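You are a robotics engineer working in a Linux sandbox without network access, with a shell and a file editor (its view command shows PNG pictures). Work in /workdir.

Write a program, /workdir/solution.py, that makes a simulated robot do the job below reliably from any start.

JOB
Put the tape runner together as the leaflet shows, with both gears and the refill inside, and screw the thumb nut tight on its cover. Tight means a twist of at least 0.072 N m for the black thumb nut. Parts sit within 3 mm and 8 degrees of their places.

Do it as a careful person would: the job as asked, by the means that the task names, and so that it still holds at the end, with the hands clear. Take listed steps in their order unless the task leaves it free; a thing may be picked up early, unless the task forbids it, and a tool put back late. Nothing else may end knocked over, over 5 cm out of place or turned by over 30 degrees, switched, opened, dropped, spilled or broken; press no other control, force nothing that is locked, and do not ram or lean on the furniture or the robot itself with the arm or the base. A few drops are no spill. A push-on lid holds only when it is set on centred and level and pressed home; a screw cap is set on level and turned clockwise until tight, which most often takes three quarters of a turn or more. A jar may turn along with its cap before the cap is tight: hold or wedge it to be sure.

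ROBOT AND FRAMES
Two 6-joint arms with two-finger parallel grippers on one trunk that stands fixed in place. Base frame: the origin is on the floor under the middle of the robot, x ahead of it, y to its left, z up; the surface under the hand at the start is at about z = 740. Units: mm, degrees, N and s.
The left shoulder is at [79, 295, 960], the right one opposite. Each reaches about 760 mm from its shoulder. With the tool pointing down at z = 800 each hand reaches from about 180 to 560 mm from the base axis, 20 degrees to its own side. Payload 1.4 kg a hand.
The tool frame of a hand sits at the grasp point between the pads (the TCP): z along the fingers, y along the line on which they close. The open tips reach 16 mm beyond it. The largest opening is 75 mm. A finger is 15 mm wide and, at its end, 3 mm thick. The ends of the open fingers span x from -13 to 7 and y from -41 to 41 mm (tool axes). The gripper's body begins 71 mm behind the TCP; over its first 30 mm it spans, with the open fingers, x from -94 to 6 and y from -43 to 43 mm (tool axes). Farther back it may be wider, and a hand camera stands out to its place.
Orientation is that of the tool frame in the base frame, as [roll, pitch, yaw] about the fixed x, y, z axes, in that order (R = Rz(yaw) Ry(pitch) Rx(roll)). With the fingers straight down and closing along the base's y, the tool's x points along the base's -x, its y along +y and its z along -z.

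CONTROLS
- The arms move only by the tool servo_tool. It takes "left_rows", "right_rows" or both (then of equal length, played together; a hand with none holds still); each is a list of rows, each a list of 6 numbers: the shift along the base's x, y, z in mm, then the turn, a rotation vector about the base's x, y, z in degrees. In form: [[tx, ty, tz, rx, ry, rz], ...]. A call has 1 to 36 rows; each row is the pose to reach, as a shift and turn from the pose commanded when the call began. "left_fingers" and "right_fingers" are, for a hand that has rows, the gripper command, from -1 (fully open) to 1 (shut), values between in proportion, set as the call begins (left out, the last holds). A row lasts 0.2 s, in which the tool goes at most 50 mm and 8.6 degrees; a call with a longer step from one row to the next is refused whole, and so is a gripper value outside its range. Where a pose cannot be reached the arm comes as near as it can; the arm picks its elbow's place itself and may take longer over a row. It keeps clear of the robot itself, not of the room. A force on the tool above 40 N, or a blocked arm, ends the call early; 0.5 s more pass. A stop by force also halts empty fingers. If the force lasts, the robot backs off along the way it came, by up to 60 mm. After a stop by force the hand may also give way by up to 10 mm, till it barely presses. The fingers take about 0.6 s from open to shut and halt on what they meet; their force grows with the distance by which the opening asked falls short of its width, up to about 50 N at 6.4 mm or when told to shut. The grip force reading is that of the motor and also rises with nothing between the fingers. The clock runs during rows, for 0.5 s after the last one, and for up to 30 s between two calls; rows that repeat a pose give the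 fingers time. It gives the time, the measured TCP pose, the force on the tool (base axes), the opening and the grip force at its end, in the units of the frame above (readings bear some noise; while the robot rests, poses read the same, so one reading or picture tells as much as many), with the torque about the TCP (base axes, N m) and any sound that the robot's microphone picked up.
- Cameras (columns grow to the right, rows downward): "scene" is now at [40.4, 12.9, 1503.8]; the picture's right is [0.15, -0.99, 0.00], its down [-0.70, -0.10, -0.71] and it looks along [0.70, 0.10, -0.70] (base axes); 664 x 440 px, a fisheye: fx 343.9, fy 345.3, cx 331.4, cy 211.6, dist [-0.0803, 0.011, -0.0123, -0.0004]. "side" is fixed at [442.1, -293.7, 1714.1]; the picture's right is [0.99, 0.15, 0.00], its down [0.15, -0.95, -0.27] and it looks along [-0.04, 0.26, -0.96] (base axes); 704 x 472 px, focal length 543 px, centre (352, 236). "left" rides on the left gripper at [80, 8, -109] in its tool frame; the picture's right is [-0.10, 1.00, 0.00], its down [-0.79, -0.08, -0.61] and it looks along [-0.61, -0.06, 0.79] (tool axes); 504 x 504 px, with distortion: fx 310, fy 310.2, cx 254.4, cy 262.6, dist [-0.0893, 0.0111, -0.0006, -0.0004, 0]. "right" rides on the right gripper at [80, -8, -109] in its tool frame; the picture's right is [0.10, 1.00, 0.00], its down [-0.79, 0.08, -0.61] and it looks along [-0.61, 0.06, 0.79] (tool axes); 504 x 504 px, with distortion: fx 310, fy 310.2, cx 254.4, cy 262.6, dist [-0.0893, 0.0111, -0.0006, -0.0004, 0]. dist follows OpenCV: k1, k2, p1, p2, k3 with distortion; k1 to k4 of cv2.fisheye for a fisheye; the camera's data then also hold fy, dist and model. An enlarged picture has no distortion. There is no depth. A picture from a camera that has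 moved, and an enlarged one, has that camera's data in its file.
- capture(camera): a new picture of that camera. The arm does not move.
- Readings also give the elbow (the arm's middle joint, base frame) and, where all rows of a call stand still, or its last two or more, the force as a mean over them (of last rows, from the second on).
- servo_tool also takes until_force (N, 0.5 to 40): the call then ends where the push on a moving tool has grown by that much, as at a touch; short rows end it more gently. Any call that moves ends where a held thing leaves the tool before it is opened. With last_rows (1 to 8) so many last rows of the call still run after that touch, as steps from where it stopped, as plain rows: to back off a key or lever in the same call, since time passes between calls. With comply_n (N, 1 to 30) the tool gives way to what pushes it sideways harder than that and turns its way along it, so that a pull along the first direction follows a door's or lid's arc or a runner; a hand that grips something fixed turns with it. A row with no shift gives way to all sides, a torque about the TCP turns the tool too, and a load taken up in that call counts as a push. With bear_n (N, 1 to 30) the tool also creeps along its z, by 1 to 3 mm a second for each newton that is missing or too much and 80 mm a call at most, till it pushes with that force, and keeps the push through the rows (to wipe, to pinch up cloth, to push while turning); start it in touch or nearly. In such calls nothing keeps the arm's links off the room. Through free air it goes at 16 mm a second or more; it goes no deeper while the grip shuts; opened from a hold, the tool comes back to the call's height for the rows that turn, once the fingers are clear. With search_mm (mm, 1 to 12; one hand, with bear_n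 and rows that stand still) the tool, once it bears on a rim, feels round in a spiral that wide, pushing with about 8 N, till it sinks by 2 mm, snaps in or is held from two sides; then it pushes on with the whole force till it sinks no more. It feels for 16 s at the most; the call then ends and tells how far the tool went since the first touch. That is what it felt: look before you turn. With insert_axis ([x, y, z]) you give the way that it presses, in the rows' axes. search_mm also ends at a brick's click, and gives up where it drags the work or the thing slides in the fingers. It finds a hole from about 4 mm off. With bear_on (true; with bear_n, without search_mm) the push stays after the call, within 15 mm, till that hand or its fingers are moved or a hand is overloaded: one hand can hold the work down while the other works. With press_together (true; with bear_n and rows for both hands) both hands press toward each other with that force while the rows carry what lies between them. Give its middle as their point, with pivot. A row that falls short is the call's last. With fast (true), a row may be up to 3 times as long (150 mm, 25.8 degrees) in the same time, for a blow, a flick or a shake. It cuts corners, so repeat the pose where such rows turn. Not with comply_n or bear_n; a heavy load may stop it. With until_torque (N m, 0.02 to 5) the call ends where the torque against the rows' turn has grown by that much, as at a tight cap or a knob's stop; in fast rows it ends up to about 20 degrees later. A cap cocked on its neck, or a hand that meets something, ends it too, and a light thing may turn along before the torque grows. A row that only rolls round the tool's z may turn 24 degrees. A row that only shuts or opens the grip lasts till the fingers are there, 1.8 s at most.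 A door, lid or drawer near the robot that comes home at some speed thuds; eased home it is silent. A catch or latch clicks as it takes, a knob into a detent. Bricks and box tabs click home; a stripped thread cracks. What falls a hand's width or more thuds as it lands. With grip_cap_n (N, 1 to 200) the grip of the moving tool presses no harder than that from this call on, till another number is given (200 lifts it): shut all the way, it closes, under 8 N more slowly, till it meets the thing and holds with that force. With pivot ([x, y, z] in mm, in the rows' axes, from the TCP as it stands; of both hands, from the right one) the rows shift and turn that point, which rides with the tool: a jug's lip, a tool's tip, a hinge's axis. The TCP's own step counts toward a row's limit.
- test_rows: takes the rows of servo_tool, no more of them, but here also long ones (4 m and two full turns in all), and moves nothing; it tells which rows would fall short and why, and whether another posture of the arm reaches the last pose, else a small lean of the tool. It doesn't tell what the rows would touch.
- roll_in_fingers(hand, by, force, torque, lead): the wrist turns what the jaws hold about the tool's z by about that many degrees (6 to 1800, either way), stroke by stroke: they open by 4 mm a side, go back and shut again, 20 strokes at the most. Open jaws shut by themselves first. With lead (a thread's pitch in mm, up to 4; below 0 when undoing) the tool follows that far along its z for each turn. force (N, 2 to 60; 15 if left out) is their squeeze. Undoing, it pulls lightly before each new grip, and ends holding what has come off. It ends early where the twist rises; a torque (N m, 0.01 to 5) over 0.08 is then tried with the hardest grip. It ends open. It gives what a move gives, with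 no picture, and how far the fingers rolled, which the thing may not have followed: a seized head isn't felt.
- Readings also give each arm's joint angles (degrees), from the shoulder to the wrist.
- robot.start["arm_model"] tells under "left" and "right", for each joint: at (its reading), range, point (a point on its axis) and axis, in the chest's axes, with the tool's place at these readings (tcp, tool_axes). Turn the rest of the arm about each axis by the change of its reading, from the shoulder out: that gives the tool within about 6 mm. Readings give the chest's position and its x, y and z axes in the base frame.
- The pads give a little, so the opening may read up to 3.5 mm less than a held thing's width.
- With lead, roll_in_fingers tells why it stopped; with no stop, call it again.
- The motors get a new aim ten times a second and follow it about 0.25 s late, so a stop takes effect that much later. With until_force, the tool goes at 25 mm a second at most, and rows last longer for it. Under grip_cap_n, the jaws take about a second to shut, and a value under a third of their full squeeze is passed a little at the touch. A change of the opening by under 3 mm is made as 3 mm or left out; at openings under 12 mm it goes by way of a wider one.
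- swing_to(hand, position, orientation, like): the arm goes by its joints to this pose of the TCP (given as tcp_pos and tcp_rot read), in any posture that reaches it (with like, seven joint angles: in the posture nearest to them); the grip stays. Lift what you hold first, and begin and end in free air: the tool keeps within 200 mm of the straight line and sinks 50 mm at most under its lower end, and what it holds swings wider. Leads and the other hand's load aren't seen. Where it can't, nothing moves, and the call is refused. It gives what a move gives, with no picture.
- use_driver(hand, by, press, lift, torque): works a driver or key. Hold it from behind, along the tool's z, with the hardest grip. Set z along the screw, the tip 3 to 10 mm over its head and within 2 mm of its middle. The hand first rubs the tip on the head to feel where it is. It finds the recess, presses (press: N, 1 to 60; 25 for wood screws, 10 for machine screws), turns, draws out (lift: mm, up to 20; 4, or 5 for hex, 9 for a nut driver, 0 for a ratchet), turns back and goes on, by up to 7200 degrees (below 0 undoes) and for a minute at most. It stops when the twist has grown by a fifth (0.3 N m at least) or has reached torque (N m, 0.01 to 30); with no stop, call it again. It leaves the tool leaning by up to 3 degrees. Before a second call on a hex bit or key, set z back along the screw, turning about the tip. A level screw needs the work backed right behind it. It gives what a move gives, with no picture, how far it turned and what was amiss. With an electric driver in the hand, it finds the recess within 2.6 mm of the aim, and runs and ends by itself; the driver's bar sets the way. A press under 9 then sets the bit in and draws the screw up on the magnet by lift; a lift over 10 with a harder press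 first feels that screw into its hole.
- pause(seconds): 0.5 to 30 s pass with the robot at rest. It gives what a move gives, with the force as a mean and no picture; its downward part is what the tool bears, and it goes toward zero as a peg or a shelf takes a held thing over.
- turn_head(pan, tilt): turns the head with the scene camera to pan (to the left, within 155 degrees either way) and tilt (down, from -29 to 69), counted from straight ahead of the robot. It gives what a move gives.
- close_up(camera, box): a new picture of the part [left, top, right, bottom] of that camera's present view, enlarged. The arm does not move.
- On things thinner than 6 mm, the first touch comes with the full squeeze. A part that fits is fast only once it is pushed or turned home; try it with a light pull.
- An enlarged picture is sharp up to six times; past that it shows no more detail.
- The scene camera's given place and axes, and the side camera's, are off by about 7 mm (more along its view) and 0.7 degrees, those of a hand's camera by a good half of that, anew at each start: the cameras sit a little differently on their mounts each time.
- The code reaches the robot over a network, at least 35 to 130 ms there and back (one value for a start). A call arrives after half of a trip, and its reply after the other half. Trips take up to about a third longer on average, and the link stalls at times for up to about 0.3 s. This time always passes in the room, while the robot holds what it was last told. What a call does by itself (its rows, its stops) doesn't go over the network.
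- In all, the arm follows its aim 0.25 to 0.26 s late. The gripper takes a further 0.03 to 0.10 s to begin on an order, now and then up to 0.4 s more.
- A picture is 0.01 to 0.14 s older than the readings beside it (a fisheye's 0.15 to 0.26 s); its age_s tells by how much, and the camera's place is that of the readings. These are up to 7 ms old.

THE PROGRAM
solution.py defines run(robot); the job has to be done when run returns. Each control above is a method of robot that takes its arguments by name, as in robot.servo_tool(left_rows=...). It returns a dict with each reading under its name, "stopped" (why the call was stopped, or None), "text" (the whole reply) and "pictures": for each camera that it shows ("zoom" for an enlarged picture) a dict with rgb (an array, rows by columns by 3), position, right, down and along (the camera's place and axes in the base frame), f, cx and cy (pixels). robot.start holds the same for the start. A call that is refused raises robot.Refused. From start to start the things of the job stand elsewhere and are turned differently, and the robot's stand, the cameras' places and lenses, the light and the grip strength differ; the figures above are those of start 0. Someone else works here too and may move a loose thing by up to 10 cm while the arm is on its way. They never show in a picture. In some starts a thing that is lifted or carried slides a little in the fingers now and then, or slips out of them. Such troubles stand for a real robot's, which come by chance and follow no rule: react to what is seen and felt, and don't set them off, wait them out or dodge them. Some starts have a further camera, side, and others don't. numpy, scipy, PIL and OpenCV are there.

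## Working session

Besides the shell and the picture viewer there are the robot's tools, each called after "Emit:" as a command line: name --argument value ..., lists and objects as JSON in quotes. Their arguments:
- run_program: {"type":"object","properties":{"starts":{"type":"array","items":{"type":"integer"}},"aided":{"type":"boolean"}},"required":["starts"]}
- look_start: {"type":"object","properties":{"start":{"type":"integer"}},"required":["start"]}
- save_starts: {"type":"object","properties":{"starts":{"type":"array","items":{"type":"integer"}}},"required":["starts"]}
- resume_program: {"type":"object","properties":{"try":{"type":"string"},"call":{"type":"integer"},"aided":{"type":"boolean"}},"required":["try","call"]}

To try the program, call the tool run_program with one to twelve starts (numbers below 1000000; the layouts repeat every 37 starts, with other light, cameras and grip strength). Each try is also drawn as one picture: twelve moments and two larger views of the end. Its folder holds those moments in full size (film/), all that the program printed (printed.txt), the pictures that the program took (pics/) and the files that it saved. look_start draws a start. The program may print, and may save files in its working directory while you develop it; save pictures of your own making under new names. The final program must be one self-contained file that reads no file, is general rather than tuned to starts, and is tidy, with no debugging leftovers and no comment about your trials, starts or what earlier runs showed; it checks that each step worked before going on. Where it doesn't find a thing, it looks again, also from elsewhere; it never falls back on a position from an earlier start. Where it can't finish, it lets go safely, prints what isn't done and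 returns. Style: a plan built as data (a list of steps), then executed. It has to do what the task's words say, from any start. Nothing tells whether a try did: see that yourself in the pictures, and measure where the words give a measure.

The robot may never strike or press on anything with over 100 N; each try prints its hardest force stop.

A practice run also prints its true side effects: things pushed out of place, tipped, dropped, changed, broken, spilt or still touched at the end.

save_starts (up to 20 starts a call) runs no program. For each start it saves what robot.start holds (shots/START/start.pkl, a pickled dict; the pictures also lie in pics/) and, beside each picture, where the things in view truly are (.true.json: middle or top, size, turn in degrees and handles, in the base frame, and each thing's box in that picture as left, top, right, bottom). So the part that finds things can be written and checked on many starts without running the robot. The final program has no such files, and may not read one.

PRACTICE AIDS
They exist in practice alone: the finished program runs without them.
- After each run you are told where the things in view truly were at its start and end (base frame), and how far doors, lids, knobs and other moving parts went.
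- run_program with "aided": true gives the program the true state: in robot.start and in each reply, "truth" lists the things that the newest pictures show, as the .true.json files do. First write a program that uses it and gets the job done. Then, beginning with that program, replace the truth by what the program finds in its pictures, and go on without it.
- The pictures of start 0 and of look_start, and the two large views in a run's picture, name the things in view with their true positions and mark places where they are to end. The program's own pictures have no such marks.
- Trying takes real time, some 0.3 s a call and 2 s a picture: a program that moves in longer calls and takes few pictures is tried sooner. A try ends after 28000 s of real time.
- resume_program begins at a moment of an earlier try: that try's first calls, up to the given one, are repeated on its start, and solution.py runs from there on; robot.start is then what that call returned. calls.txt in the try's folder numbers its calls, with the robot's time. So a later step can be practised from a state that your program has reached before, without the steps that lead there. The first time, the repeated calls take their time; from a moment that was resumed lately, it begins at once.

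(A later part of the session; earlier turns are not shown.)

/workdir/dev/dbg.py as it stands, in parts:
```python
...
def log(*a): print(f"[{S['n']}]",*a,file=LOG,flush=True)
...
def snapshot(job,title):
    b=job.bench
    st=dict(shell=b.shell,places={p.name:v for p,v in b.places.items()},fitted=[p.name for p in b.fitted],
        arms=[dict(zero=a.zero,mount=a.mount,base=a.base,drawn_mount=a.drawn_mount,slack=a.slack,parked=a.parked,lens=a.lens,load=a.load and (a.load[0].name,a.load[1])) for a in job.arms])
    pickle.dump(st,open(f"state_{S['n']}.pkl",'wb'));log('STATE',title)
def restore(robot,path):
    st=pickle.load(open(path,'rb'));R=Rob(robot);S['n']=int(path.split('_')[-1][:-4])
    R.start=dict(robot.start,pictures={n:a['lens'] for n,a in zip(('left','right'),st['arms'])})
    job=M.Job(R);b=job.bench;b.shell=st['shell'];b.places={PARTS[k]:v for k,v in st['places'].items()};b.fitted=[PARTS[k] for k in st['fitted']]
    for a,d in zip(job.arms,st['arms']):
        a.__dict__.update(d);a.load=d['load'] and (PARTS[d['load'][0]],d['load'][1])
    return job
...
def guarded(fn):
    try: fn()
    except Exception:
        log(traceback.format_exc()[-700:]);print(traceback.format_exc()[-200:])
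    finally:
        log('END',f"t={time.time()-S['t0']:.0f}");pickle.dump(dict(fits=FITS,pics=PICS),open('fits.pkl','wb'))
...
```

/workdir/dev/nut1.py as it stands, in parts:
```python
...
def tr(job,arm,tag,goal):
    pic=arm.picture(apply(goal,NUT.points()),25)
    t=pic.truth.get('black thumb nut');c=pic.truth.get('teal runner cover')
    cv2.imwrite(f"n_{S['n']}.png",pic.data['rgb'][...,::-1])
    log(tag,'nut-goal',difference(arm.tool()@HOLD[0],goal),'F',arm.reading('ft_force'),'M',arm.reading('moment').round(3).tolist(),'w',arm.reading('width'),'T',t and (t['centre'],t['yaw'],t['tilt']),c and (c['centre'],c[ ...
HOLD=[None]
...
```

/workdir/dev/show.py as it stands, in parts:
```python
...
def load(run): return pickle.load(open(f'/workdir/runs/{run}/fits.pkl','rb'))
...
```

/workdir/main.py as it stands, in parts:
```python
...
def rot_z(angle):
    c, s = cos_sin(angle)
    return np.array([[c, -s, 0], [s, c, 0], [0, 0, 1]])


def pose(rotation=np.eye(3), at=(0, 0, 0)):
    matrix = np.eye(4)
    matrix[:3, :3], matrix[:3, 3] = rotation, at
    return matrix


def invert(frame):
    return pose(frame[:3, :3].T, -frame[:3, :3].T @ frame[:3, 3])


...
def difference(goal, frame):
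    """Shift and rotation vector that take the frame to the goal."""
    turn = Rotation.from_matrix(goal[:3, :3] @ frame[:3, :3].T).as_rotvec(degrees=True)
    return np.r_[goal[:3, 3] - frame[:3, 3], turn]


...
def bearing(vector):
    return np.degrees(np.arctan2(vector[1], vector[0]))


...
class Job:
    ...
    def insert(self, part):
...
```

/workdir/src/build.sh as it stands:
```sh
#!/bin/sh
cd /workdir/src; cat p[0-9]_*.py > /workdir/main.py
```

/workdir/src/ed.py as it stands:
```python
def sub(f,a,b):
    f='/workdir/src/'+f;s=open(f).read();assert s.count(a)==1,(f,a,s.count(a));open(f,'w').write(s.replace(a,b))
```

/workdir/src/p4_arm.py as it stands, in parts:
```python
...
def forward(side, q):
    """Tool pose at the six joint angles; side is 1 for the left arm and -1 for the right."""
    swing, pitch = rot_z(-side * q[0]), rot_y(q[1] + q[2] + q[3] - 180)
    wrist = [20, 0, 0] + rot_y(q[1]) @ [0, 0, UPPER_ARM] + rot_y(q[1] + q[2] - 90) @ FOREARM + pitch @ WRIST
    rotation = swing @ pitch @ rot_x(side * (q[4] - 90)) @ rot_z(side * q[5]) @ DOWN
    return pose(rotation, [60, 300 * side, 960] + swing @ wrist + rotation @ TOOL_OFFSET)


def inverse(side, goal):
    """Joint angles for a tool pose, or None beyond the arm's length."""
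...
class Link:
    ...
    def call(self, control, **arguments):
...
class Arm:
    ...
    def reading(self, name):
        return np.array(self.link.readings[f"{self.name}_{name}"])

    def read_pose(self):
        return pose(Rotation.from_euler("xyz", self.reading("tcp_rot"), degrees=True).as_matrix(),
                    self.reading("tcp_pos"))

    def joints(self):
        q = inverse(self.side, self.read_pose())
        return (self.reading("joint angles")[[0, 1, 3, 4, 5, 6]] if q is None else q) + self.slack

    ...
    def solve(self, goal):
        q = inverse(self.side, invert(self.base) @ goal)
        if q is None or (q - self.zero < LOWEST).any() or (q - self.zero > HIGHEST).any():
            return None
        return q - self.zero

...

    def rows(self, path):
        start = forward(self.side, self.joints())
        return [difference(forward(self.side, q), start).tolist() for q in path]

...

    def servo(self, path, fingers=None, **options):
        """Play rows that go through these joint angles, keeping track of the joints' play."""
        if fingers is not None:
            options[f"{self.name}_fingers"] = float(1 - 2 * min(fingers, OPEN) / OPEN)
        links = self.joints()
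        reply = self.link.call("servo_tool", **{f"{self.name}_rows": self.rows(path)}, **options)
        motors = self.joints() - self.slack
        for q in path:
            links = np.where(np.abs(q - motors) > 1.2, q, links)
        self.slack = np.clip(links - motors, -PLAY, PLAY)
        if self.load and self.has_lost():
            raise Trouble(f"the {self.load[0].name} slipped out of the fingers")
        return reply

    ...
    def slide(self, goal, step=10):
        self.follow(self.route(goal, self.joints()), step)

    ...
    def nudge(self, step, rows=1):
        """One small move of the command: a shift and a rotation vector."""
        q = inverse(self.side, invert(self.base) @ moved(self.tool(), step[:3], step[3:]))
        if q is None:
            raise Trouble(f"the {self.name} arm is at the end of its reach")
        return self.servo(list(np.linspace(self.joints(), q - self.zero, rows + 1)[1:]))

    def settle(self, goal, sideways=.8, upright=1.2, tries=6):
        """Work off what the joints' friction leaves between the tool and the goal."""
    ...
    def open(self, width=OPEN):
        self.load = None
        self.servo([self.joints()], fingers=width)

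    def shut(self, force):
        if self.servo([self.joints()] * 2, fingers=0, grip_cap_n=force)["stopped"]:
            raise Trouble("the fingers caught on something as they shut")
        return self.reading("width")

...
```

```bash
cd /workdir; cut -c1-260 runs/021_start49/dbg.txt; cat > dev/nsheet.py <<'E'
import cv2,glob,numpy as np,sys
d=sorted(glob.glob('/workdir/runs/'+sys.argv[1]+'*'))[-1]
f=sorted(glob.glob(d+'/n_*.png'))
if len(sys.argv)>2: f=[d+f'/n_{k}.png' for k in sys.argv[2:]]
n=5;s=320
ims=[cv2.putText(cv2.resize(cv2.imread(x),(s,s),interpolation=cv2.INTER_AREA),x[-7:-4],(3,16),0,.6,(255,255,255),2) for x in f][:20]
while len(ims)%n: ims.append(ims[0]*0)
cv2.imwrite('/workdir/v/f.png',np.vstack([np.hstack(ims[i:i+n]) for i in range(0,len(ims),n)]))
E
python3 dev/nsheet.py 021
```

```text
[342] start nut-goal [-0.2 -0.   5.4  0.2 -0.2 -0.2] F [-0.2  0.3  1.8] M [0.0, 0.11, 0.01] w 20.0 T ([479.0, 5.0, 780.0], 75.0, 1) ([480.0, -24.0, 761.0], -90.0)
[344] turn -40 nut-goal [-0.4  0.6  5.1  0.  -0.1  0.4] F [-4.4 -3.2  0.4] M [0.03, 0.12, 0.05] w 20.0 T ([479.0, 5.0, 779.0], 36.0, 1) ([479.0, -24.0, 761.0], -91.0)
[346] turn -80 nut-goal [-0.4  1.4  5.3  0.2 -0.1 -0.1] F [7.4 5.9 3.9] M [0.01, 0.12, 0.08] w 20.0 T ([480.0, 5.0, 779.0], -5.0, 0) ([480.0, -23.0, 761.0], -91.0)
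[348] turn -120 nut-goal [ 0.6  0.8  4.9  0.4 -0.2  0.6] F [8.7 6.7 3.8] M [-0.11, 0.05, 0.06] w 19.8 T ([480.0, 5.0, 779.0], -44.0, 0) ([480.0, -23.0, 760.0], -91.0)
[350] turn -160 nut-goal [0.8 1.6 3.2 0.4 0.  0.2] F [-7.3 -5.5  5.4] M [0.01, -0.1, 0.05] w 20.0 T ([481.0, 5.0, 779.0], -84.0, 0) ([480.0, -23.0, 760.0], -91.0)
[352] turn -200 nut-goal [ 1.5  1.6  2.7  0.8 -0.2  0.1] F [-10.6  -7.1   5.5] M [0.01, -0.08, 0.05] w 20.0 T ([481.0, 5.0, 779.0], -124.0, 0) ([480.0, -23.0, 760.0], -91.0)
[354] open nut-goal [ 2.1  1.5 -0.7  0.6 -0.  -0.3] F [2.1 1.6 4.8] M [-0.08, 0.14, 0.04] w 32.0 T ([481.0, 5.0, 779.0], -124.0, 0) ([480.0, -23.0, 760.0], -91.0)
[362]   settle [ 2.5 -1.1  1.7 -0.  -0.5 -0. ]
[363] back nut-goal [-2.7  1.1  1.   0.   0.5  0. ] F [-3.3 -2.7 -0.1] M [0.04, 0.0, 0.0] w 32.0 T ([481.0, 5.0, 779.0], -115.0, 0) ([479.0, -23.0, 760.0], -91.0)
[363] HOLD r144/9
[364]   shut 20.6
[365] shut nut-goal [-0.9  0.6  3.3 -0.1 -0.  -0.1] F [3.1 1.8 1.2] M [0.01, 0.08, -0.04] w 20.6 T ([480.0, 4.0, 779.0], -114.0, 0) ([479.0, -23.0, 760.0], -91.0)
[365] STATE stroke
[367] turn -40 nut-goal [-0.1  1.8  3.5  0.2 -0.2  0.5] F [3.3 2.5 0.9] M [-0.02, 0.09, 0.06] w 20.6 T ([480.0, 4.0, 779.0], -154.0, 0) ([479.0, -24.0, 760.0], -91.0)
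[369] turn -80 nut-goal [ 1.   1.4  2.8  0.4 -0.2  0.3] F [-4.5 -3.8  1.4] M [0.0, 0.05, 0.09] w 20.6 T ([480.0, 4.0, 778.0], 167.0, 0) ([479.0, -24.0, 760.0], -91.0)
[371] turn -120 nut-goal [ 2.3  0.6  2.4  0.8 -0.6 -0.2] F [8.2 5.5 3.5] M [-0.09, 0.08, 0.12] w 20.6 T ([480.0, 4.0, 778.0], 127.0, 0) ([479.0, -23.0, 760.0], -91.0)
[373] turn -160 nut-goal [ 2.   0.3  1.8  1.1 -0.3  0.3] F [3.7 2.4 4.5] M [-0.13, -0.01, 0.06] w 20.6 T ([480.0, 4.0, 778.0], 89.0, 0) ([480.0, -23.0, 760.0], -91.0)
[375] turn -200 nut-goal [ 0.2  1.6  1.4  1.4 -0.  -0.3] F [8.1 3.9 5.3] M [-0.07, 0.06, 0.07] w 20.3 T ([480.0, 4.0, 778.0], 49.0, 0) ([479.0, -23.0, 760.0], -91.0)
[377] open nut-goal [ 0.4  1.  -1.1  0.9  0.5 -0.4] F [1.3 2.3 4.5] M [-0.01, 0.14, 0.04] w 32.3 T ([480.0, 4.0, 778.0], 49.0, 0) ([479.0, -23.0, 760.0], -91.0)
[385]   settle [ 2.  -3.2  2.1 -0.5 -0.3 -0.1]
[386] back nut-goal [-2.1  3.4 -0.7  0.5  0.3  0.1] F [-2.8 -2.2  0.9] M [-0.06, -0.16, 0.04] w 32.5 T ([481.0, 5.0, 778.0], 64.0, 0) ([479.0, -23.0, 760.0], -91.0)
[386] HOLD r144/9
[387]   shut 20.8
[388] shut nut-goal [-3.8  4.   0.6  0.5  0.9 -0. ] F [2.9 1.5 0.9] M [0.01, -0.1, 0.0] w 20.8 T ([480.0, 5.0, 778.0], 64.0, 0) ([480.0, -24.0, 760.0], -90.0)
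[388] STATE stroke
[390] turn -40 nut-goal [-1.6  5.7 -0.3  1.4 -0.8  0.9] F [-0.7 -1.   0.6] M [0.01, 0.02, 0.11] w 20.8 T ([480.0, 4.0, 779.0], 25.0, 1) ([479.0, -23.0, 761.0], -91.0)
[392] turn -80 nut-goal [ 2.4  4.6 -1.   1.8 -0.8  0.6] F [-4.1 -1.6  1.4] M [-0.06, -0.01, 0.11] w 20.8 T ([481.0, 4.0, 778.0], -15.0, 0) ([480.0, -23.0, 760.0], -91.0)
[394] turn -120 nut-goal [ 5.6  2.8 -0.2  1.9 -1.4 -0.1] F [11.8  6.6  4.3] M [-0.19, 0.02, 0.14] w 20.8 T ([481.0, 4.0, 778.0], -54.0, 0) ([480.0, -23.0, 760.0], -91.0)
[396] turn -160 nut-goal [ 6.1 -0.1 -0.   2.2 -1.5 -0.4] F [9.9 5.5 4.2] M [-0.47, 0.15, 0.11] w 20.2 T ([481.0, 4.0, 778.0], -87.0, 0) ([480.0, -23.0, 760.0], -91.0)
[398] turn -200 nut-goal [ 1.3 -3.3 -1.6  3.4 -0.  -0.6] F [-6.1 -4.   6.3] M [-0.26, -0.06, 0.08] w 20.0 T ([480.0, 4.0, 778.0], -128.0, 1) ([479.0, -23.0, 760.0], -91.0)
[400] open nut-goal [ 3.4 -2.5 -1.7  1.   0.3 -1.2] F [-7.9 -6.8  4.9] M [0.02, -0.02, 0.0] w 31.8 T ([480.0, 4.0, 778.0], -128.0, 0) ([479.0, -23.0, 760.0], -91.0)
[402] TROUBLE servo_tool was refused: row 1 steps farther than a row can; nothing moved
[402] ut2.py", line 19, in go
    arm.follow([arm.solve(pose(rot_z(yy),[*centre[:2],z])@tool) for yy in np.arange(y+6,y0+1,6)]);y=y0
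    ~~~~~~~~~~^^^^^^^^^^^^^^^^^^^^^^^^^^^^^^^^^^^^^^^^^^^^^^^^^^^^^^^^^^^^^^^^^^^^^^^^^^^^^^^^^^^
  File "/workdir/main.py", line 590, in follow
    reply = self.servo(path[first:first + 18] + path[-1:] * (first + 18 >= len(path)))
  File "/workdir/main.py", line 571, in servo
    reply = self.link.call("servo_tool", **{f"{self.name}_rows": self.rows(path)}, **options)
  File "/workdir/main.py", line 499, in call
    raise Trouble(f"{control} was refused: {refusal}") from refusal
main.Trouble: servo_tool was refused: row 1 steps farther than a row can; nothing moved

[402] END t=474
```

View /workdir/v/f.png

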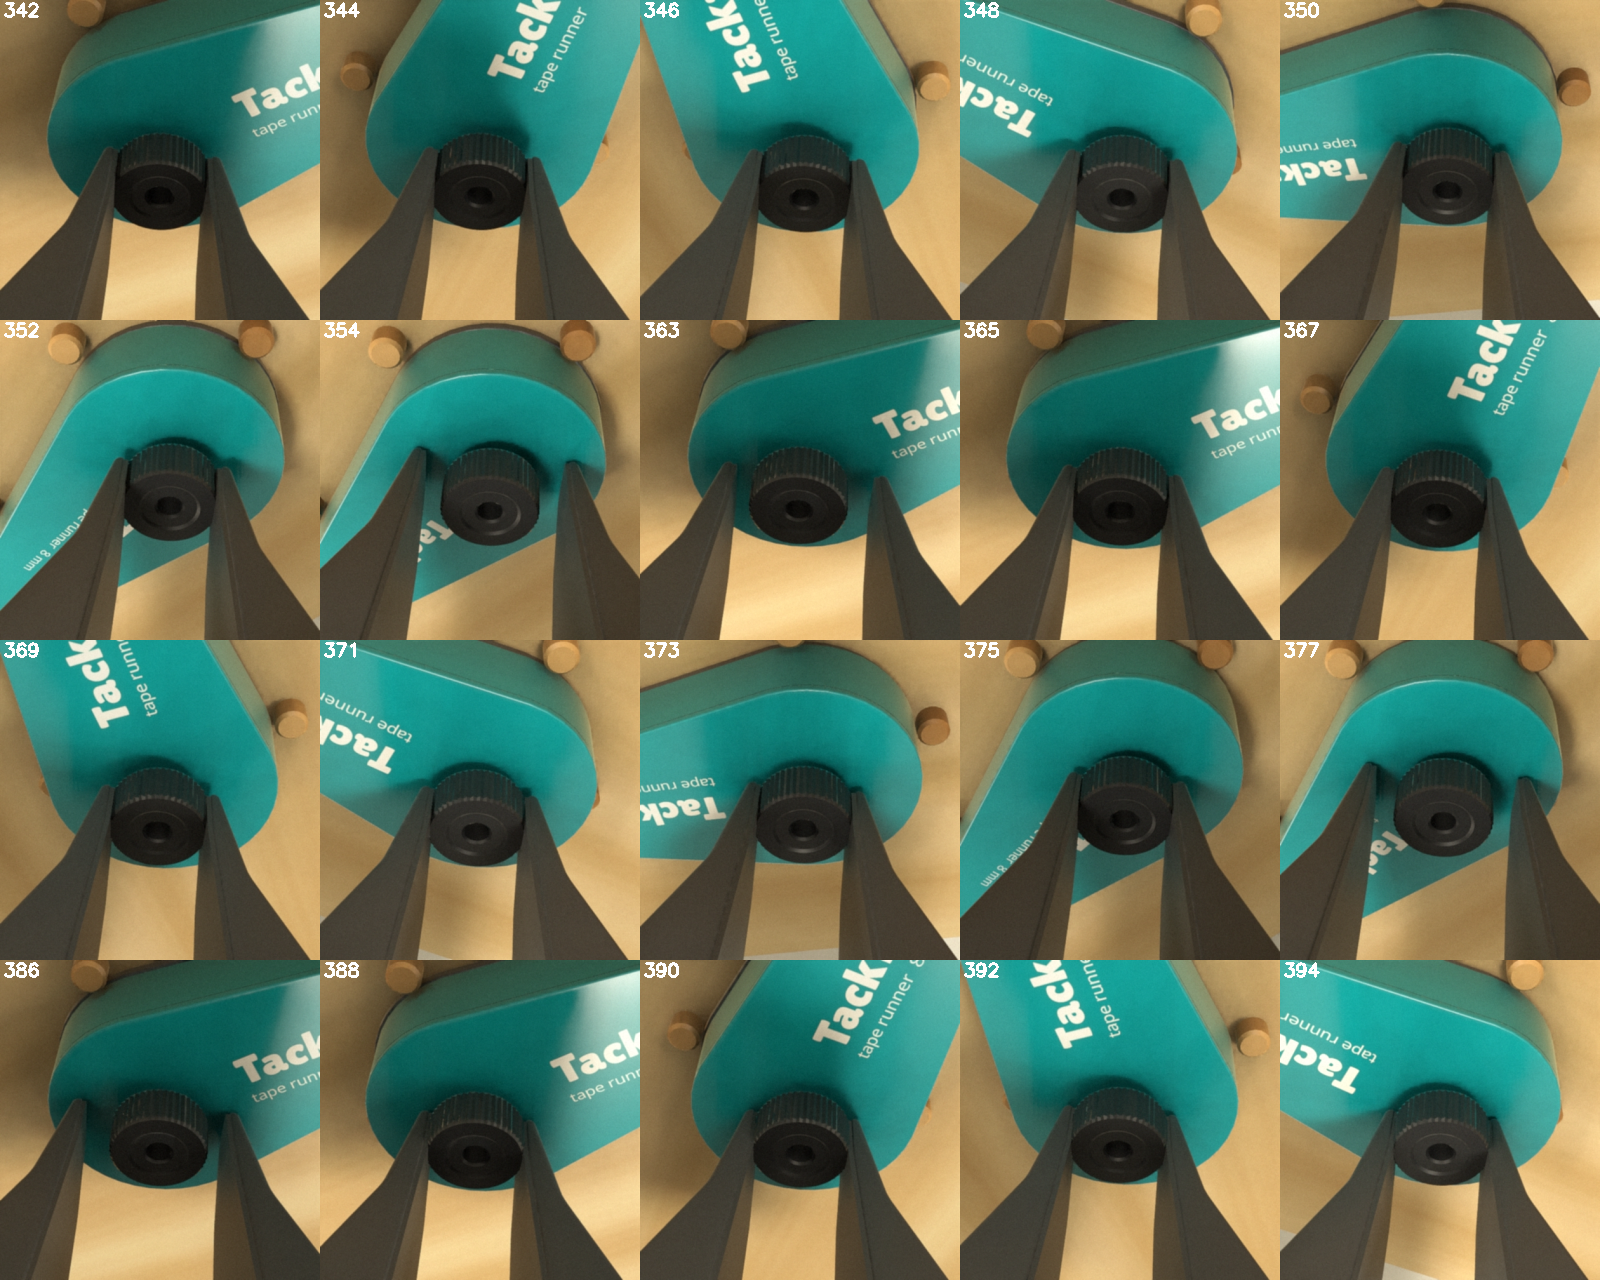

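```bash
cd /workdir/src; python3 - <<'E'
from ed import sub
sub('p4_arm.py','''    def rows(self, path):
        start = forward(self.side, self.joints())
''','''    def rows(self, path, start=None):
        start = forward(self.side, self.joints() if start is None else start)
''')
sub('p4_arm.py','''    def servo(self, path, fingers=None, **options):''','''    def servo(self, path, start=None, fingers=None, **options):''')
sub('p4_arm.py','''{f"{self.name}_rows": self.rows(path)}, **options)''','''{f"{self.name}_rows": self.rows(path, start)}, **options)''')
E
sh build.sh; cd ..; cat > dev/nut3.py <<'E'
from nut1 import *
def go(robot,path):
    job=restore(robot,path);b=job.bench;arm=job.arms[1]
    y0,rng,centre,HOLD[0]=pickle.load(open('/workdir/runs/020_start49/nutinfo.pkl','rb'))
    tool=invert(HOLD[0]);y0-=10
    at=lambda y,z:pose(rot_z(y),centre+[0,0,z])@tool
    q=lambda y,z:arm.solve(at(y,z))
    arm.load=None
    arm.nudge(np.r_[0,0,7,0,0,0]);arm.open(34)
    arm.slide(at(y0,10));z=5.3
    for stroke in range(16):
        arm.settle(at(y0,z+.5),.7,1)
        tr(job,arm,f'back',pose(rot_z(y0),centre))
        arm.shut(20)
        snapshot(job,'shut')
        path=[q(y0,z-5)]+[q(y0-d,z-5) for d in np.linspace(8,176,22)]
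        r=arm.servo(path,q(y0,z),until_torque=.15)
        y=bearing((arm.tool()@HOLD[0])[:,0])
        tr(job,arm,f'turn {(y0-y)%360:.1f}',pose(rot_z(y),centre))
        if r['stopped']: log(r['text']);break
        z=max(0,z-.39)
        arm.servo([q(y0-176,z+2)]*3+[q(y0-d,z+4) for d in np.linspace(168,0,22)]+[q(y0,z)],path[-1],fingers=34)
        log('  ret',difference(at(y0,z),arm.tool()))
    snapshot(job,'end')
def run(robot): guarded(lambda:go(robot,'/workdir/runs/020_start49/state_341.pkl'))
E
cat > solution.py <<'E'
import sys; sys.path.insert(0,'/workdir/dev')
from nut3 import run
E
```

```text
(no output)
```

Emit:
resume_program --try "020_start49" --call 341 --aided true

```text
start 49: the program ran to its end; ended at 500 s after 80 calls; force stops 0; side effects: tr nut is still touched; picture: runs/022_start49/film.png
truly, at the start (base frame, mm): large red gear middle [412.0, -50.0, 756.0], turned 179.0 degrees; small blue gear middle [452.0, -300.0, 747.0], turned 23.0 degrees; tape refill middle [499.0, 215.0, 754.0], turned -151.0 degrees; teal runner cover middle [557.0, -253.0, 758.0], turned -74.0 degrees; black thumb nut middle [446.0, -120.0, 754.0], turned -70.0 degrees; runner parts board middle [445.0, -20.0, 747.0], turned -90.0 degrees; grey runner shell middle [480.0, -24.0, 762.0], turned -90.0 degrees
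truly, at the end (base frame, mm): tape refill middle [479.0, -31.0, 760.0], turned -91.0 degrees; teal runner cover middle [480.0, -25.0, 761.0], turned -88.0 degrees; black thumb nut middle [479.0, 3.0, 776.0], turned 17.0 degrees; grey runner shell middle [480.0, -25.0, 763.0], turned -88.0 degrees; runner parts board middle [445.0, -20.0, 747.0], turned -90.0 degrees; tape runner leaflet middle [733.0, 91.0, 873.0], turned -95.0 degrees
```

```bash
cd /workdir; grep -v "HOLD\|STATE" runs/022_start49/dbg.txt | cut -c1-400; python3 dev/nsheet.py 022
```

```text
[345]   settle [-0.2  0.6  0.2  0.1 -0.3 -0.1]
[346] back nut-goal [ 0.1 -0.6  5.6 -0.1  0.3  0.1] F [-10.   -7.   -0.7] M [0.11, -0.06, 0.09] w 33.9 T ([480.0, 5.0, 779.0], 75.0, 0) ([480.0, -23.0, 760.0], -90.0)
[347]   shut 20.6
[349] turn 175.6 nut-goal [-0.1  2.1  2.4  0.6 -0.4 -0. ] F [5.4 3.2 2.1] M [-0.02, 0.06, 0.06] w 20.6 T ([480.0, 5.0, 779.0], -100.0, 0) ([480.0, -24.0, 760.0], -91.0)
[350]   ret [-0.9  3.7  1.6  0.3 -0.2  0.8]
[356]   settle [-2.1 -2.5 -5.8 -0.5  0.5  0. ]
[357] back nut-goal [ 2.3  2.7 11.2  0.5 -0.5 -0. ] F [-3.5 -3.4  1. ] M [0.02, -0.04, 0.01] w 33.6 T ([480.0, 5.0, 779.0], -100.0, 0) ([480.0, -24.0, 760.0], -91.0)
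[358]   shut 20.6
[360] turn 175.7 nut-goal [-0.   0.9  4.3 -0.3 -0.1 -0. ] F [-10.2  -7.    0.5] M [0.03, -0.06, 0.0] w 20.6 T ([479.0, 5.0, 778.0], 83.0, 0) ([479.0, -23.0, 761.0], -90.0)
[361]   ret [-0.3  1.5  0.3  0.4 -0.1  0.4]
[367]   settle [ 0.3 -0.7 -1.2 -0.1  0.   0.1]
[368] back nut-goal [-0.3  0.7  6.2  0.1 -0.  -0.1] F [-2.5 -1.6  0.5] M [-0.02, -0.03, 0.02] w 33.8 T ([479.0, 5.0, 778.0], 83.0, 0) ([479.0, -23.0, 760.0], -90.0)
[369]   shut 21.0
[371] turn 175.5 nut-goal [-0.6  1.9  2.8 -0.1 -0.3  0. ] F [2.7 2.2 2.7] M [0.03, 0.02, 0.07] w 21.0 T ([479.0, 5.0, 778.0], -93.0, 0) ([479.0, -23.0, 760.0], -90.0)
[372]   ret [-1.2  2.8  1.3  0.1 -0.3  0.5]
[374]   settle [ 0.3 -0.3 -0.2 -0.2 -0.1  0. ]
[375] back nut-goal [-0.3  0.4  4.8  0.2  0.1 -0. ] F [ 2.   2.6 -0.5] M [0.02, -0.01, -0.03] w 33.9 T ([479.0, 5.0, 778.0], -93.0, 0) ([479.0, -23.0, 760.0], -90.0)
[376]   shut 21.1
[378] turn 174.9 nut-goal [-0.5  2.9  7.1 -0.5  0.4 -0. ] F [1.9 1.4 2.4] M [0.04, -0.05, 0.06] w 21.1 T ([479.0, 5.0, 778.0], 92.0, 0) ([479.0, -23.0, 761.0], -90.0)
[379]   ret [-0.4 -1.4 -2.7  0.2  0.3  0. ]
[382]   settle [ 0.5 -0.4  0.5 -0.  -0.1 -0.1]
[383] back nut-goal [-0.5  0.4  3.8  0.   0.1  0.1] F [ 0.6  0.  -0.5] M [-0.08, -0.01, 0.0] w 34.1 T ([479.0, 5.0, 778.0], 92.0, 0) ([479.0, -23.0, 760.0], -90.0)
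[384]   shut 21.1
[386] turn 175.3 nut-goal [ 0.3  3.3  7.3 -0.9  0.5 -0. ] F [-6.1 -4.   1.5] M [0.18, -0.07, 0.07] w 21.1 T ([480.0, 5.0, 777.0], -82.0, 1) ([479.0, -23.0, 761.0], -91.0)
[387]   ret [-3.  -0.2 -4.1 -0.6  0.4  0.4]
[393]   settle [ 0.1 -1.1 -0.7  0.   0.  -0.1]
[394] back nut-goal [-0.1  1.   4.6 -0.  -0.   0.1] F [-1.2  0.4 -1.3] M [0.02, -0.01, 0.02] w 34.1 T ([480.0, 5.0, 777.0], -82.0, 0) ([479.0, -23.0, 760.0], -91.0)
[395]   shut 21.0
[397] turn 175.5 nut-goal [ 1.1  0.4  4.1  0.1  0.1 -0. ] F [-11.2  -7.8   0.7] M [0.05, -0.05, 0.05] w 21.0 T ([480.0, 5.0, 777.0], 103.0, 0) ([480.0, -23.0, 760.0], -91.0)
[398]   ret [-1.7  2.9 -0.4  0.4 -0.1  0.6]
[400]   settle [-0.6  0.2 -0.2  0.   0.2 -0.1]
[401] back nut-goal [ 0.6 -0.2  3.7 -0.  -0.2  0.1] F [-0.4 -1.4  0. ] M [-0.04, 0.03, -0.01] w 33.9 T ([480.0, 5.0, 777.0], 103.0, 0) ([480.0, -23.0, 760.0], -91.0)
[402]   shut 20.5
[404] turn 175.2 nut-goal [-0.   3.2  4.6 -0.4 -0.3 -0. ] F [ 1.3 -0.3  1.7] M [-0.07, 0.07, 0.1] w 20.3 T ([480.0, 5.0, 776.0], -71.0, 0) ([480.0, -23.0, 760.0], -91.0)
[405]   ret [-0.   1.4  1.5  0.1 -0.3 -0. ]
[406]   settle [ 0.1  0.   0.1 -0.1 -0.2 -0.1]
[407] back nut-goal [-0.2 -0.   3.   0.1  0.2  0.1] F [-0.9 -1.  -0.6] M [-0.01, -0.02, -0.03] w 34.4 T ([480.0, 5.0, 776.0], -71.0, 0) ([480.0, -23.0, 760.0], -91.0)
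[408]   shut 19.8
[410] turn 175.1 nut-goal [ 0.4  3.4  4.6 -0.8 -0.  -0. ] F [6.8 4.6 1.3] M [0.03, 0.03, 0.08] w 19.8 T ([480.0, 5.0, 776.0], 114.0, 0) ([479.0, -23.0, 761.0], -91.0)
[411]   ret [ 0.5 -1.7 -4.3 -0.1  0.1  0.2]
[417]   settle [ 0.7  1.1 -0.8  0.1 -0.2  0.1]
[418] back nut-goal [-0.8 -1.1  3.5 -0.1  0.2 -0.1] F [-10.3  -7.8  -0.2] M [0.06, -0.07, 0.06] w 33.8 T ([480.0, 5.0, 776.0], 114.0, 0) ([480.0, -24.0, 760.0], -91.0)
[419]   shut 20.0
[420]   STOP stopped in row 15 (right hand): the torque grew by the amount asked; the commanded pose is now the measured one
[421] turn 97.4 nut-goal [ 0.6 -2.6  0.2  0.1  0.1  0. ] F [-4.1 -3.1  0.3] M [0.0, 0.01, -0.03] w 20.0 T ([479.0, 3.0, 776.0], 17.0, 1) ([480.0, -25.0, 761.0], -88.0)
[421] time_s: 500.0
left_tcp_pos: [241.0, 470.8, 903.4]
left_tcp_rot: [179.9, 0.2, -137.1]
left_ft_force: [0.5, -0.8, 0.4]
left_moment: [-0.02, 0.0, 0.0]
left_width: 74.7
left_gripper_force: 0.0
left_joint angles: [-43.2, 7.0, 0.0, 114.8, 58.0, 90.1, -0.3]
left_elbow: [97.9, 335.9, 1222.0]
right_tcp_pos: [477.4, 3.7, 788.7]
right_tcp_rot: [178.8, 9.0, -145.9]
right_ft_force: [-4.1, -3.1, 0.3]
right_moment: [0.0, 0.01, -0.03]
right_width: 20.0
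right_gripper_force: 16.6
right_joint angles: [35.6, 71.1, 0.0, 35.6, 64.3, 89.0, 1.5]
right_elbow: [279.1, -143.1, 1046.0]
right joints allow a turn about the tool's z of: [120.0, -120.0]
chest position: [-0.1, 0.2, 959.9]
chest axes: [[1.0, 0.0, 0.0], [0.0, 1.0, 0.0], [0.0, 0.0, 1.0]]
head pan, tilt: [-0.1, 58.0]
stopped in row 15 (right hand): the torque grew by the amount asked; the commanded pose is now the measured one
[421] END t=353
```

View /workdir/v/f.png

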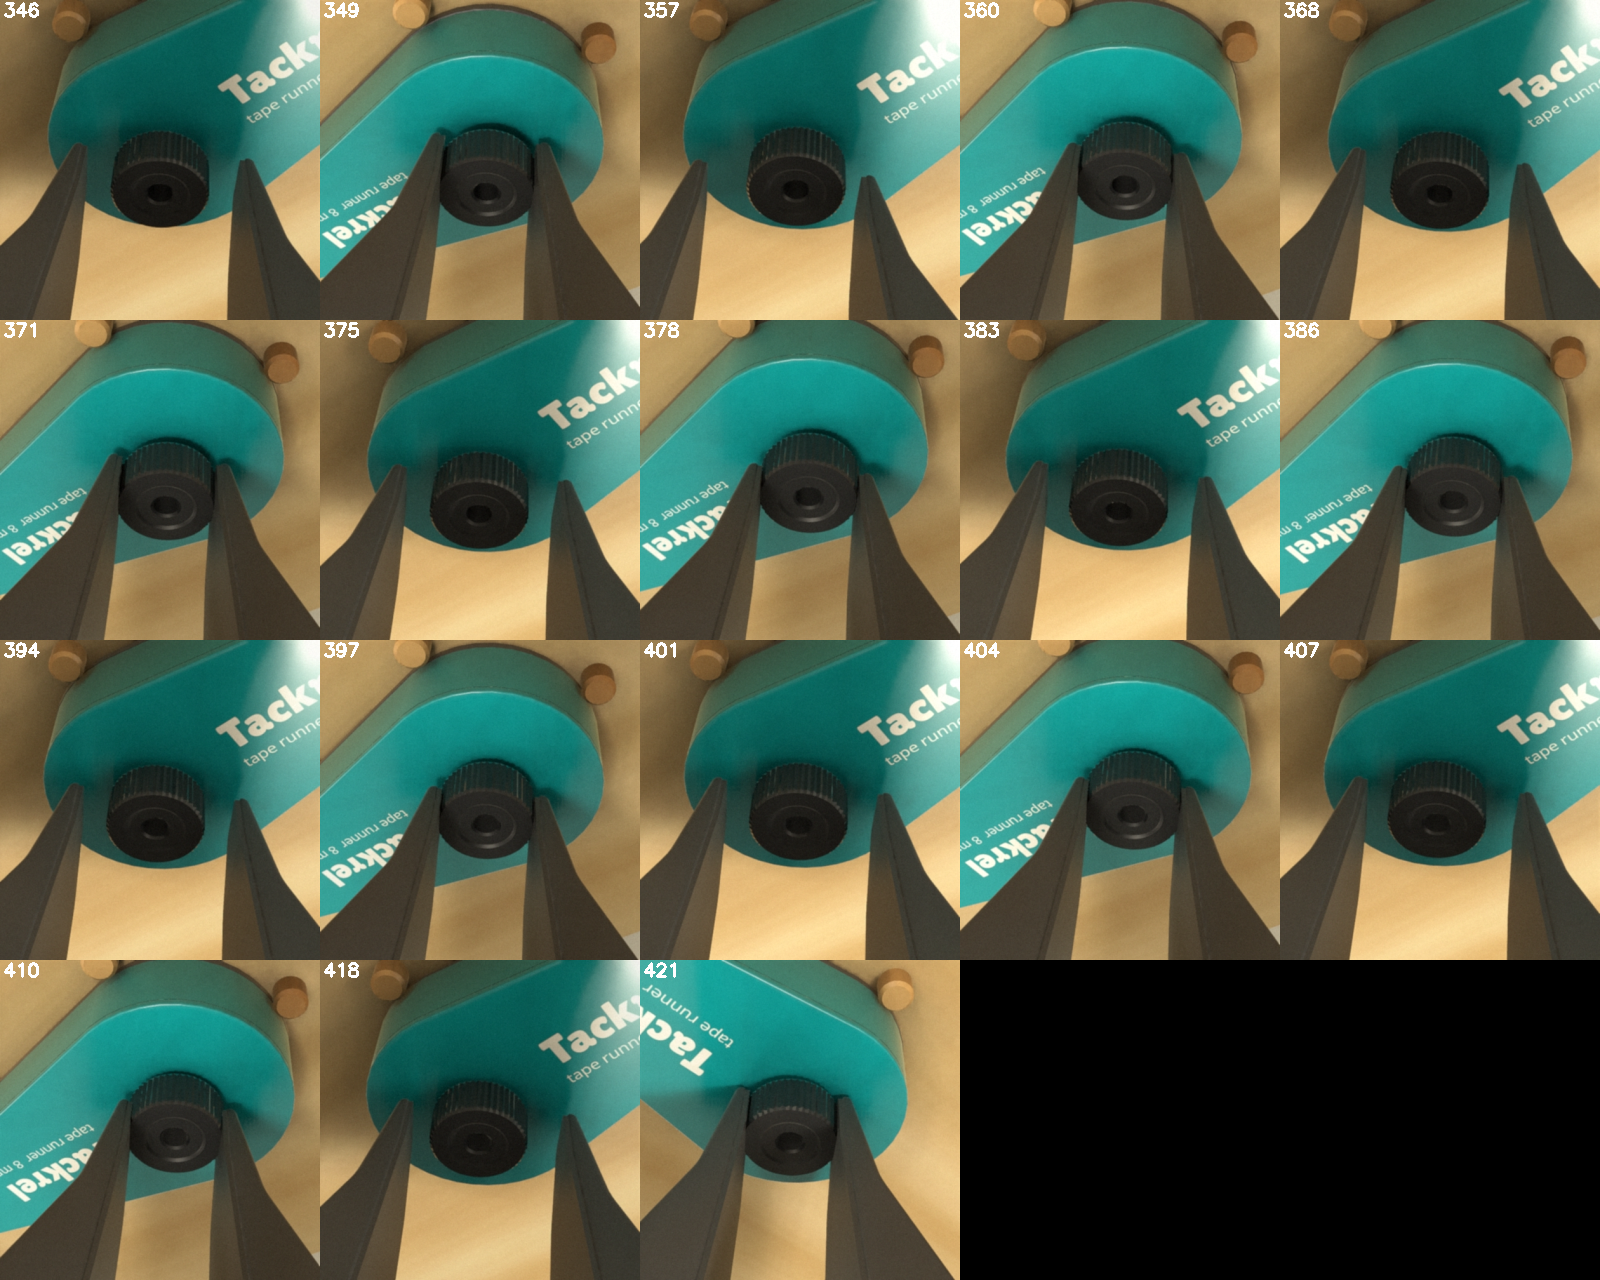

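```bash
cd /workdir; cat > dev/lag1.py <<'E'
from nut1 import *
def go(robot,path):
    job=restore(robot,path);b=job.bench;arm=job.arms[1]
    y0,rng,centre,HOLD[0]=pickle.load(open('/workdir/runs/020_start49/nutinfo.pkl','rb'))
    tool=invert(HOLD[0]);y0-=10
    at=lambda y,z,x=0,yy=0:pose(rot_z(y),centre+[x,yy,z])@tool
    arm.load=None
    cmd=[arm.read_pose()];D=[]
    def to(frames,tag,**k):
        qs=[arm.solve(f) for f in frames]
        rows=[difference(forward(-1,q),cmd[0]).tolist() for q in qs]
        r=job.link.call('servo_tool',right_rows=rows,**k);cmd[0]=forward(-1,qs[-1])
        qm=inverse(-1,arm.read_pose());D.append((tag,qs[-1],qm,arm.reading('ft_force'),arm.reading('moment')))
    y=bearing((arm.tool()@HOLD[0])[:,0]);y=y0-(y0-y)%360
    to([at(y,2)],'open',right_fingers=0.)
    to([at(y,25)]*2,'up')
    to([at(yy,25) for yy in np.linspace(y,y0,16)[1:]],'home')
    for rep in range(2):
        for k in range(8): to([at(y0-22*k-d,25) for d in (7.3,14.6,22)],'fwd')
        for k in range(8): to([at(y0-176+22*k+d,25) for d in (7.3,14.6,22)],'back')
    to([at(y0-d,25) for d in np.linspace(8,88,11)],'mid');y=y0-88
    for z in list(range(26,38))+list(range(36,24,-1))+list(range(28,38,3))+list(range(34,24,-3)): to([at(y,z)],'z')
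    for x in list(np.arange(.5,4,.5))+list(np.arange(3,-3,-.5)): to([at(y,25,x)],'x')
    for x in list(np.arange(.5,4,.5))+list(np.arange(3,-3,-.5)): to([at(y,25,-2.5,x)],'y')
    pickle.dump(D,open('lag.pkl','wb'))
def run(robot): guarded(lambda:go(robot,'/workdir/runs/022_start49/state_421.pkl'))
E
cat > solution.py <<'E'
import sys; sys.path.insert(0,'/workdir/dev')
from lag1 import run
E
```

```text
(no output)
```

Emit:
resume_program --try "022_start49" --call 421 --aided true

```text
start 49: the program ran to its end; ended at 554 s after 45 calls; force stops 0; side effects: none; picture: runs/023_start49/film.png
truly, at the start (base frame, mm): large red gear middle [412.0, -50.0, 756.0], turned 179.0 degrees; small blue gear middle [452.0, -300.0, 747.0], turned 23.0 degrees; tape refill middle [499.0, 215.0, 754.0], turned -151.0 degrees; teal runner cover middle [557.0, -253.0, 758.0], turned -74.0 degrees; black thumb nut middle [446.0, -120.0, 754.0], turned -70.0 degrees; runner parts board middle [445.0, -20.0, 747.0], turned -90.0 degrees; grey runner shell middle [480.0, -24.0, 762.0], turned -90.0 degrees
truly, at the end (base frame, mm): tape refill middle [479.0, -31.0, 760.0], turned -91.0 degrees; teal runner cover middle [480.0, -25.0, 760.0], turned -89.0 degrees; black thumb nut middle [479.0, 3.0, 776.0], turned 17.0 degrees; grey runner shell middle [480.0, -25.0, 762.0], turned -88.0 degrees; runner parts board middle [445.0, -20.0, 747.0], turned -90.0 degrees; tape runner leaflet middle [733.0, 91.0, 873.0], turned -95.0 degrees
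/workdir/main.py", line 452, in forward
    swing, pitch = rot_z(-side * q[0]), rot_y(q[1] + q[2] + q[3] - 180)
                                 ~^^^
TypeError: 'NoneType' object is not subscriptable
```

```bash
cd /workdir; python3 - <<'E'
s=open('dev/lag1.py').read()
s=s.replace("D.append((tag,qs[-1],qm,arm.reading('ft_force'),arm.reading('moment')))","D.append((tag,qs[-1],qm,arm.reading('ft_force'),arm.reading('moment')));pickle.dump(D,open('lag.pkl','wb'))")
s=s.replace("y=y0-88\n","y=y0-88\n    centre=centre+[-25,-15,0];to([at(y,25)]*2,'in')\n")
open('dev/lag1.py','w').write(s)
E
```

```text
(no output)
```

Emit:
resume_program --try "022_start49" --call 421 --aided true

```text
start 49: the program ran to its end; ended at 602 s after 107 calls; force stops 0; side effects: none; picture: runs/024_start49/film.png
truly, at the start (base frame, mm): large red gear middle [412.0, -50.0, 756.0], turned 179.0 degrees; small blue gear middle [452.0, -300.0, 747.0], turned 23.0 degrees; tape refill middle [499.0, 215.0, 754.0], turned -151.0 degrees; teal runner cover middle [557.0, -253.0, 758.0], turned -74.0 degrees; black thumb nut middle [446.0, -120.0, 754.0], turned -70.0 degrees; runner parts board middle [445.0, -20.0, 747.0], turned -90.0 degrees; grey runner shell middle [480.0, -24.0, 762.0], turned -90.0 degrees
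truly, at the end (base frame, mm): tape refill middle [479.0, -31.0, 760.0], turned -91.0 degrees; teal runner cover middle [480.0, -25.0, 760.0], turned -89.0 degrees; black thumb nut middle [479.0, 3.0, 776.0], turned 17.0 degrees; grey runner shell middle [480.0, -25.0, 762.0], turned -88.0 degrees; runner parts board middle [445.0, -20.0, 747.0], turned -90.0 degrees; tape runner leaflet middle [733.0, 91.0, 873.0], turned -95.0 degrees
```

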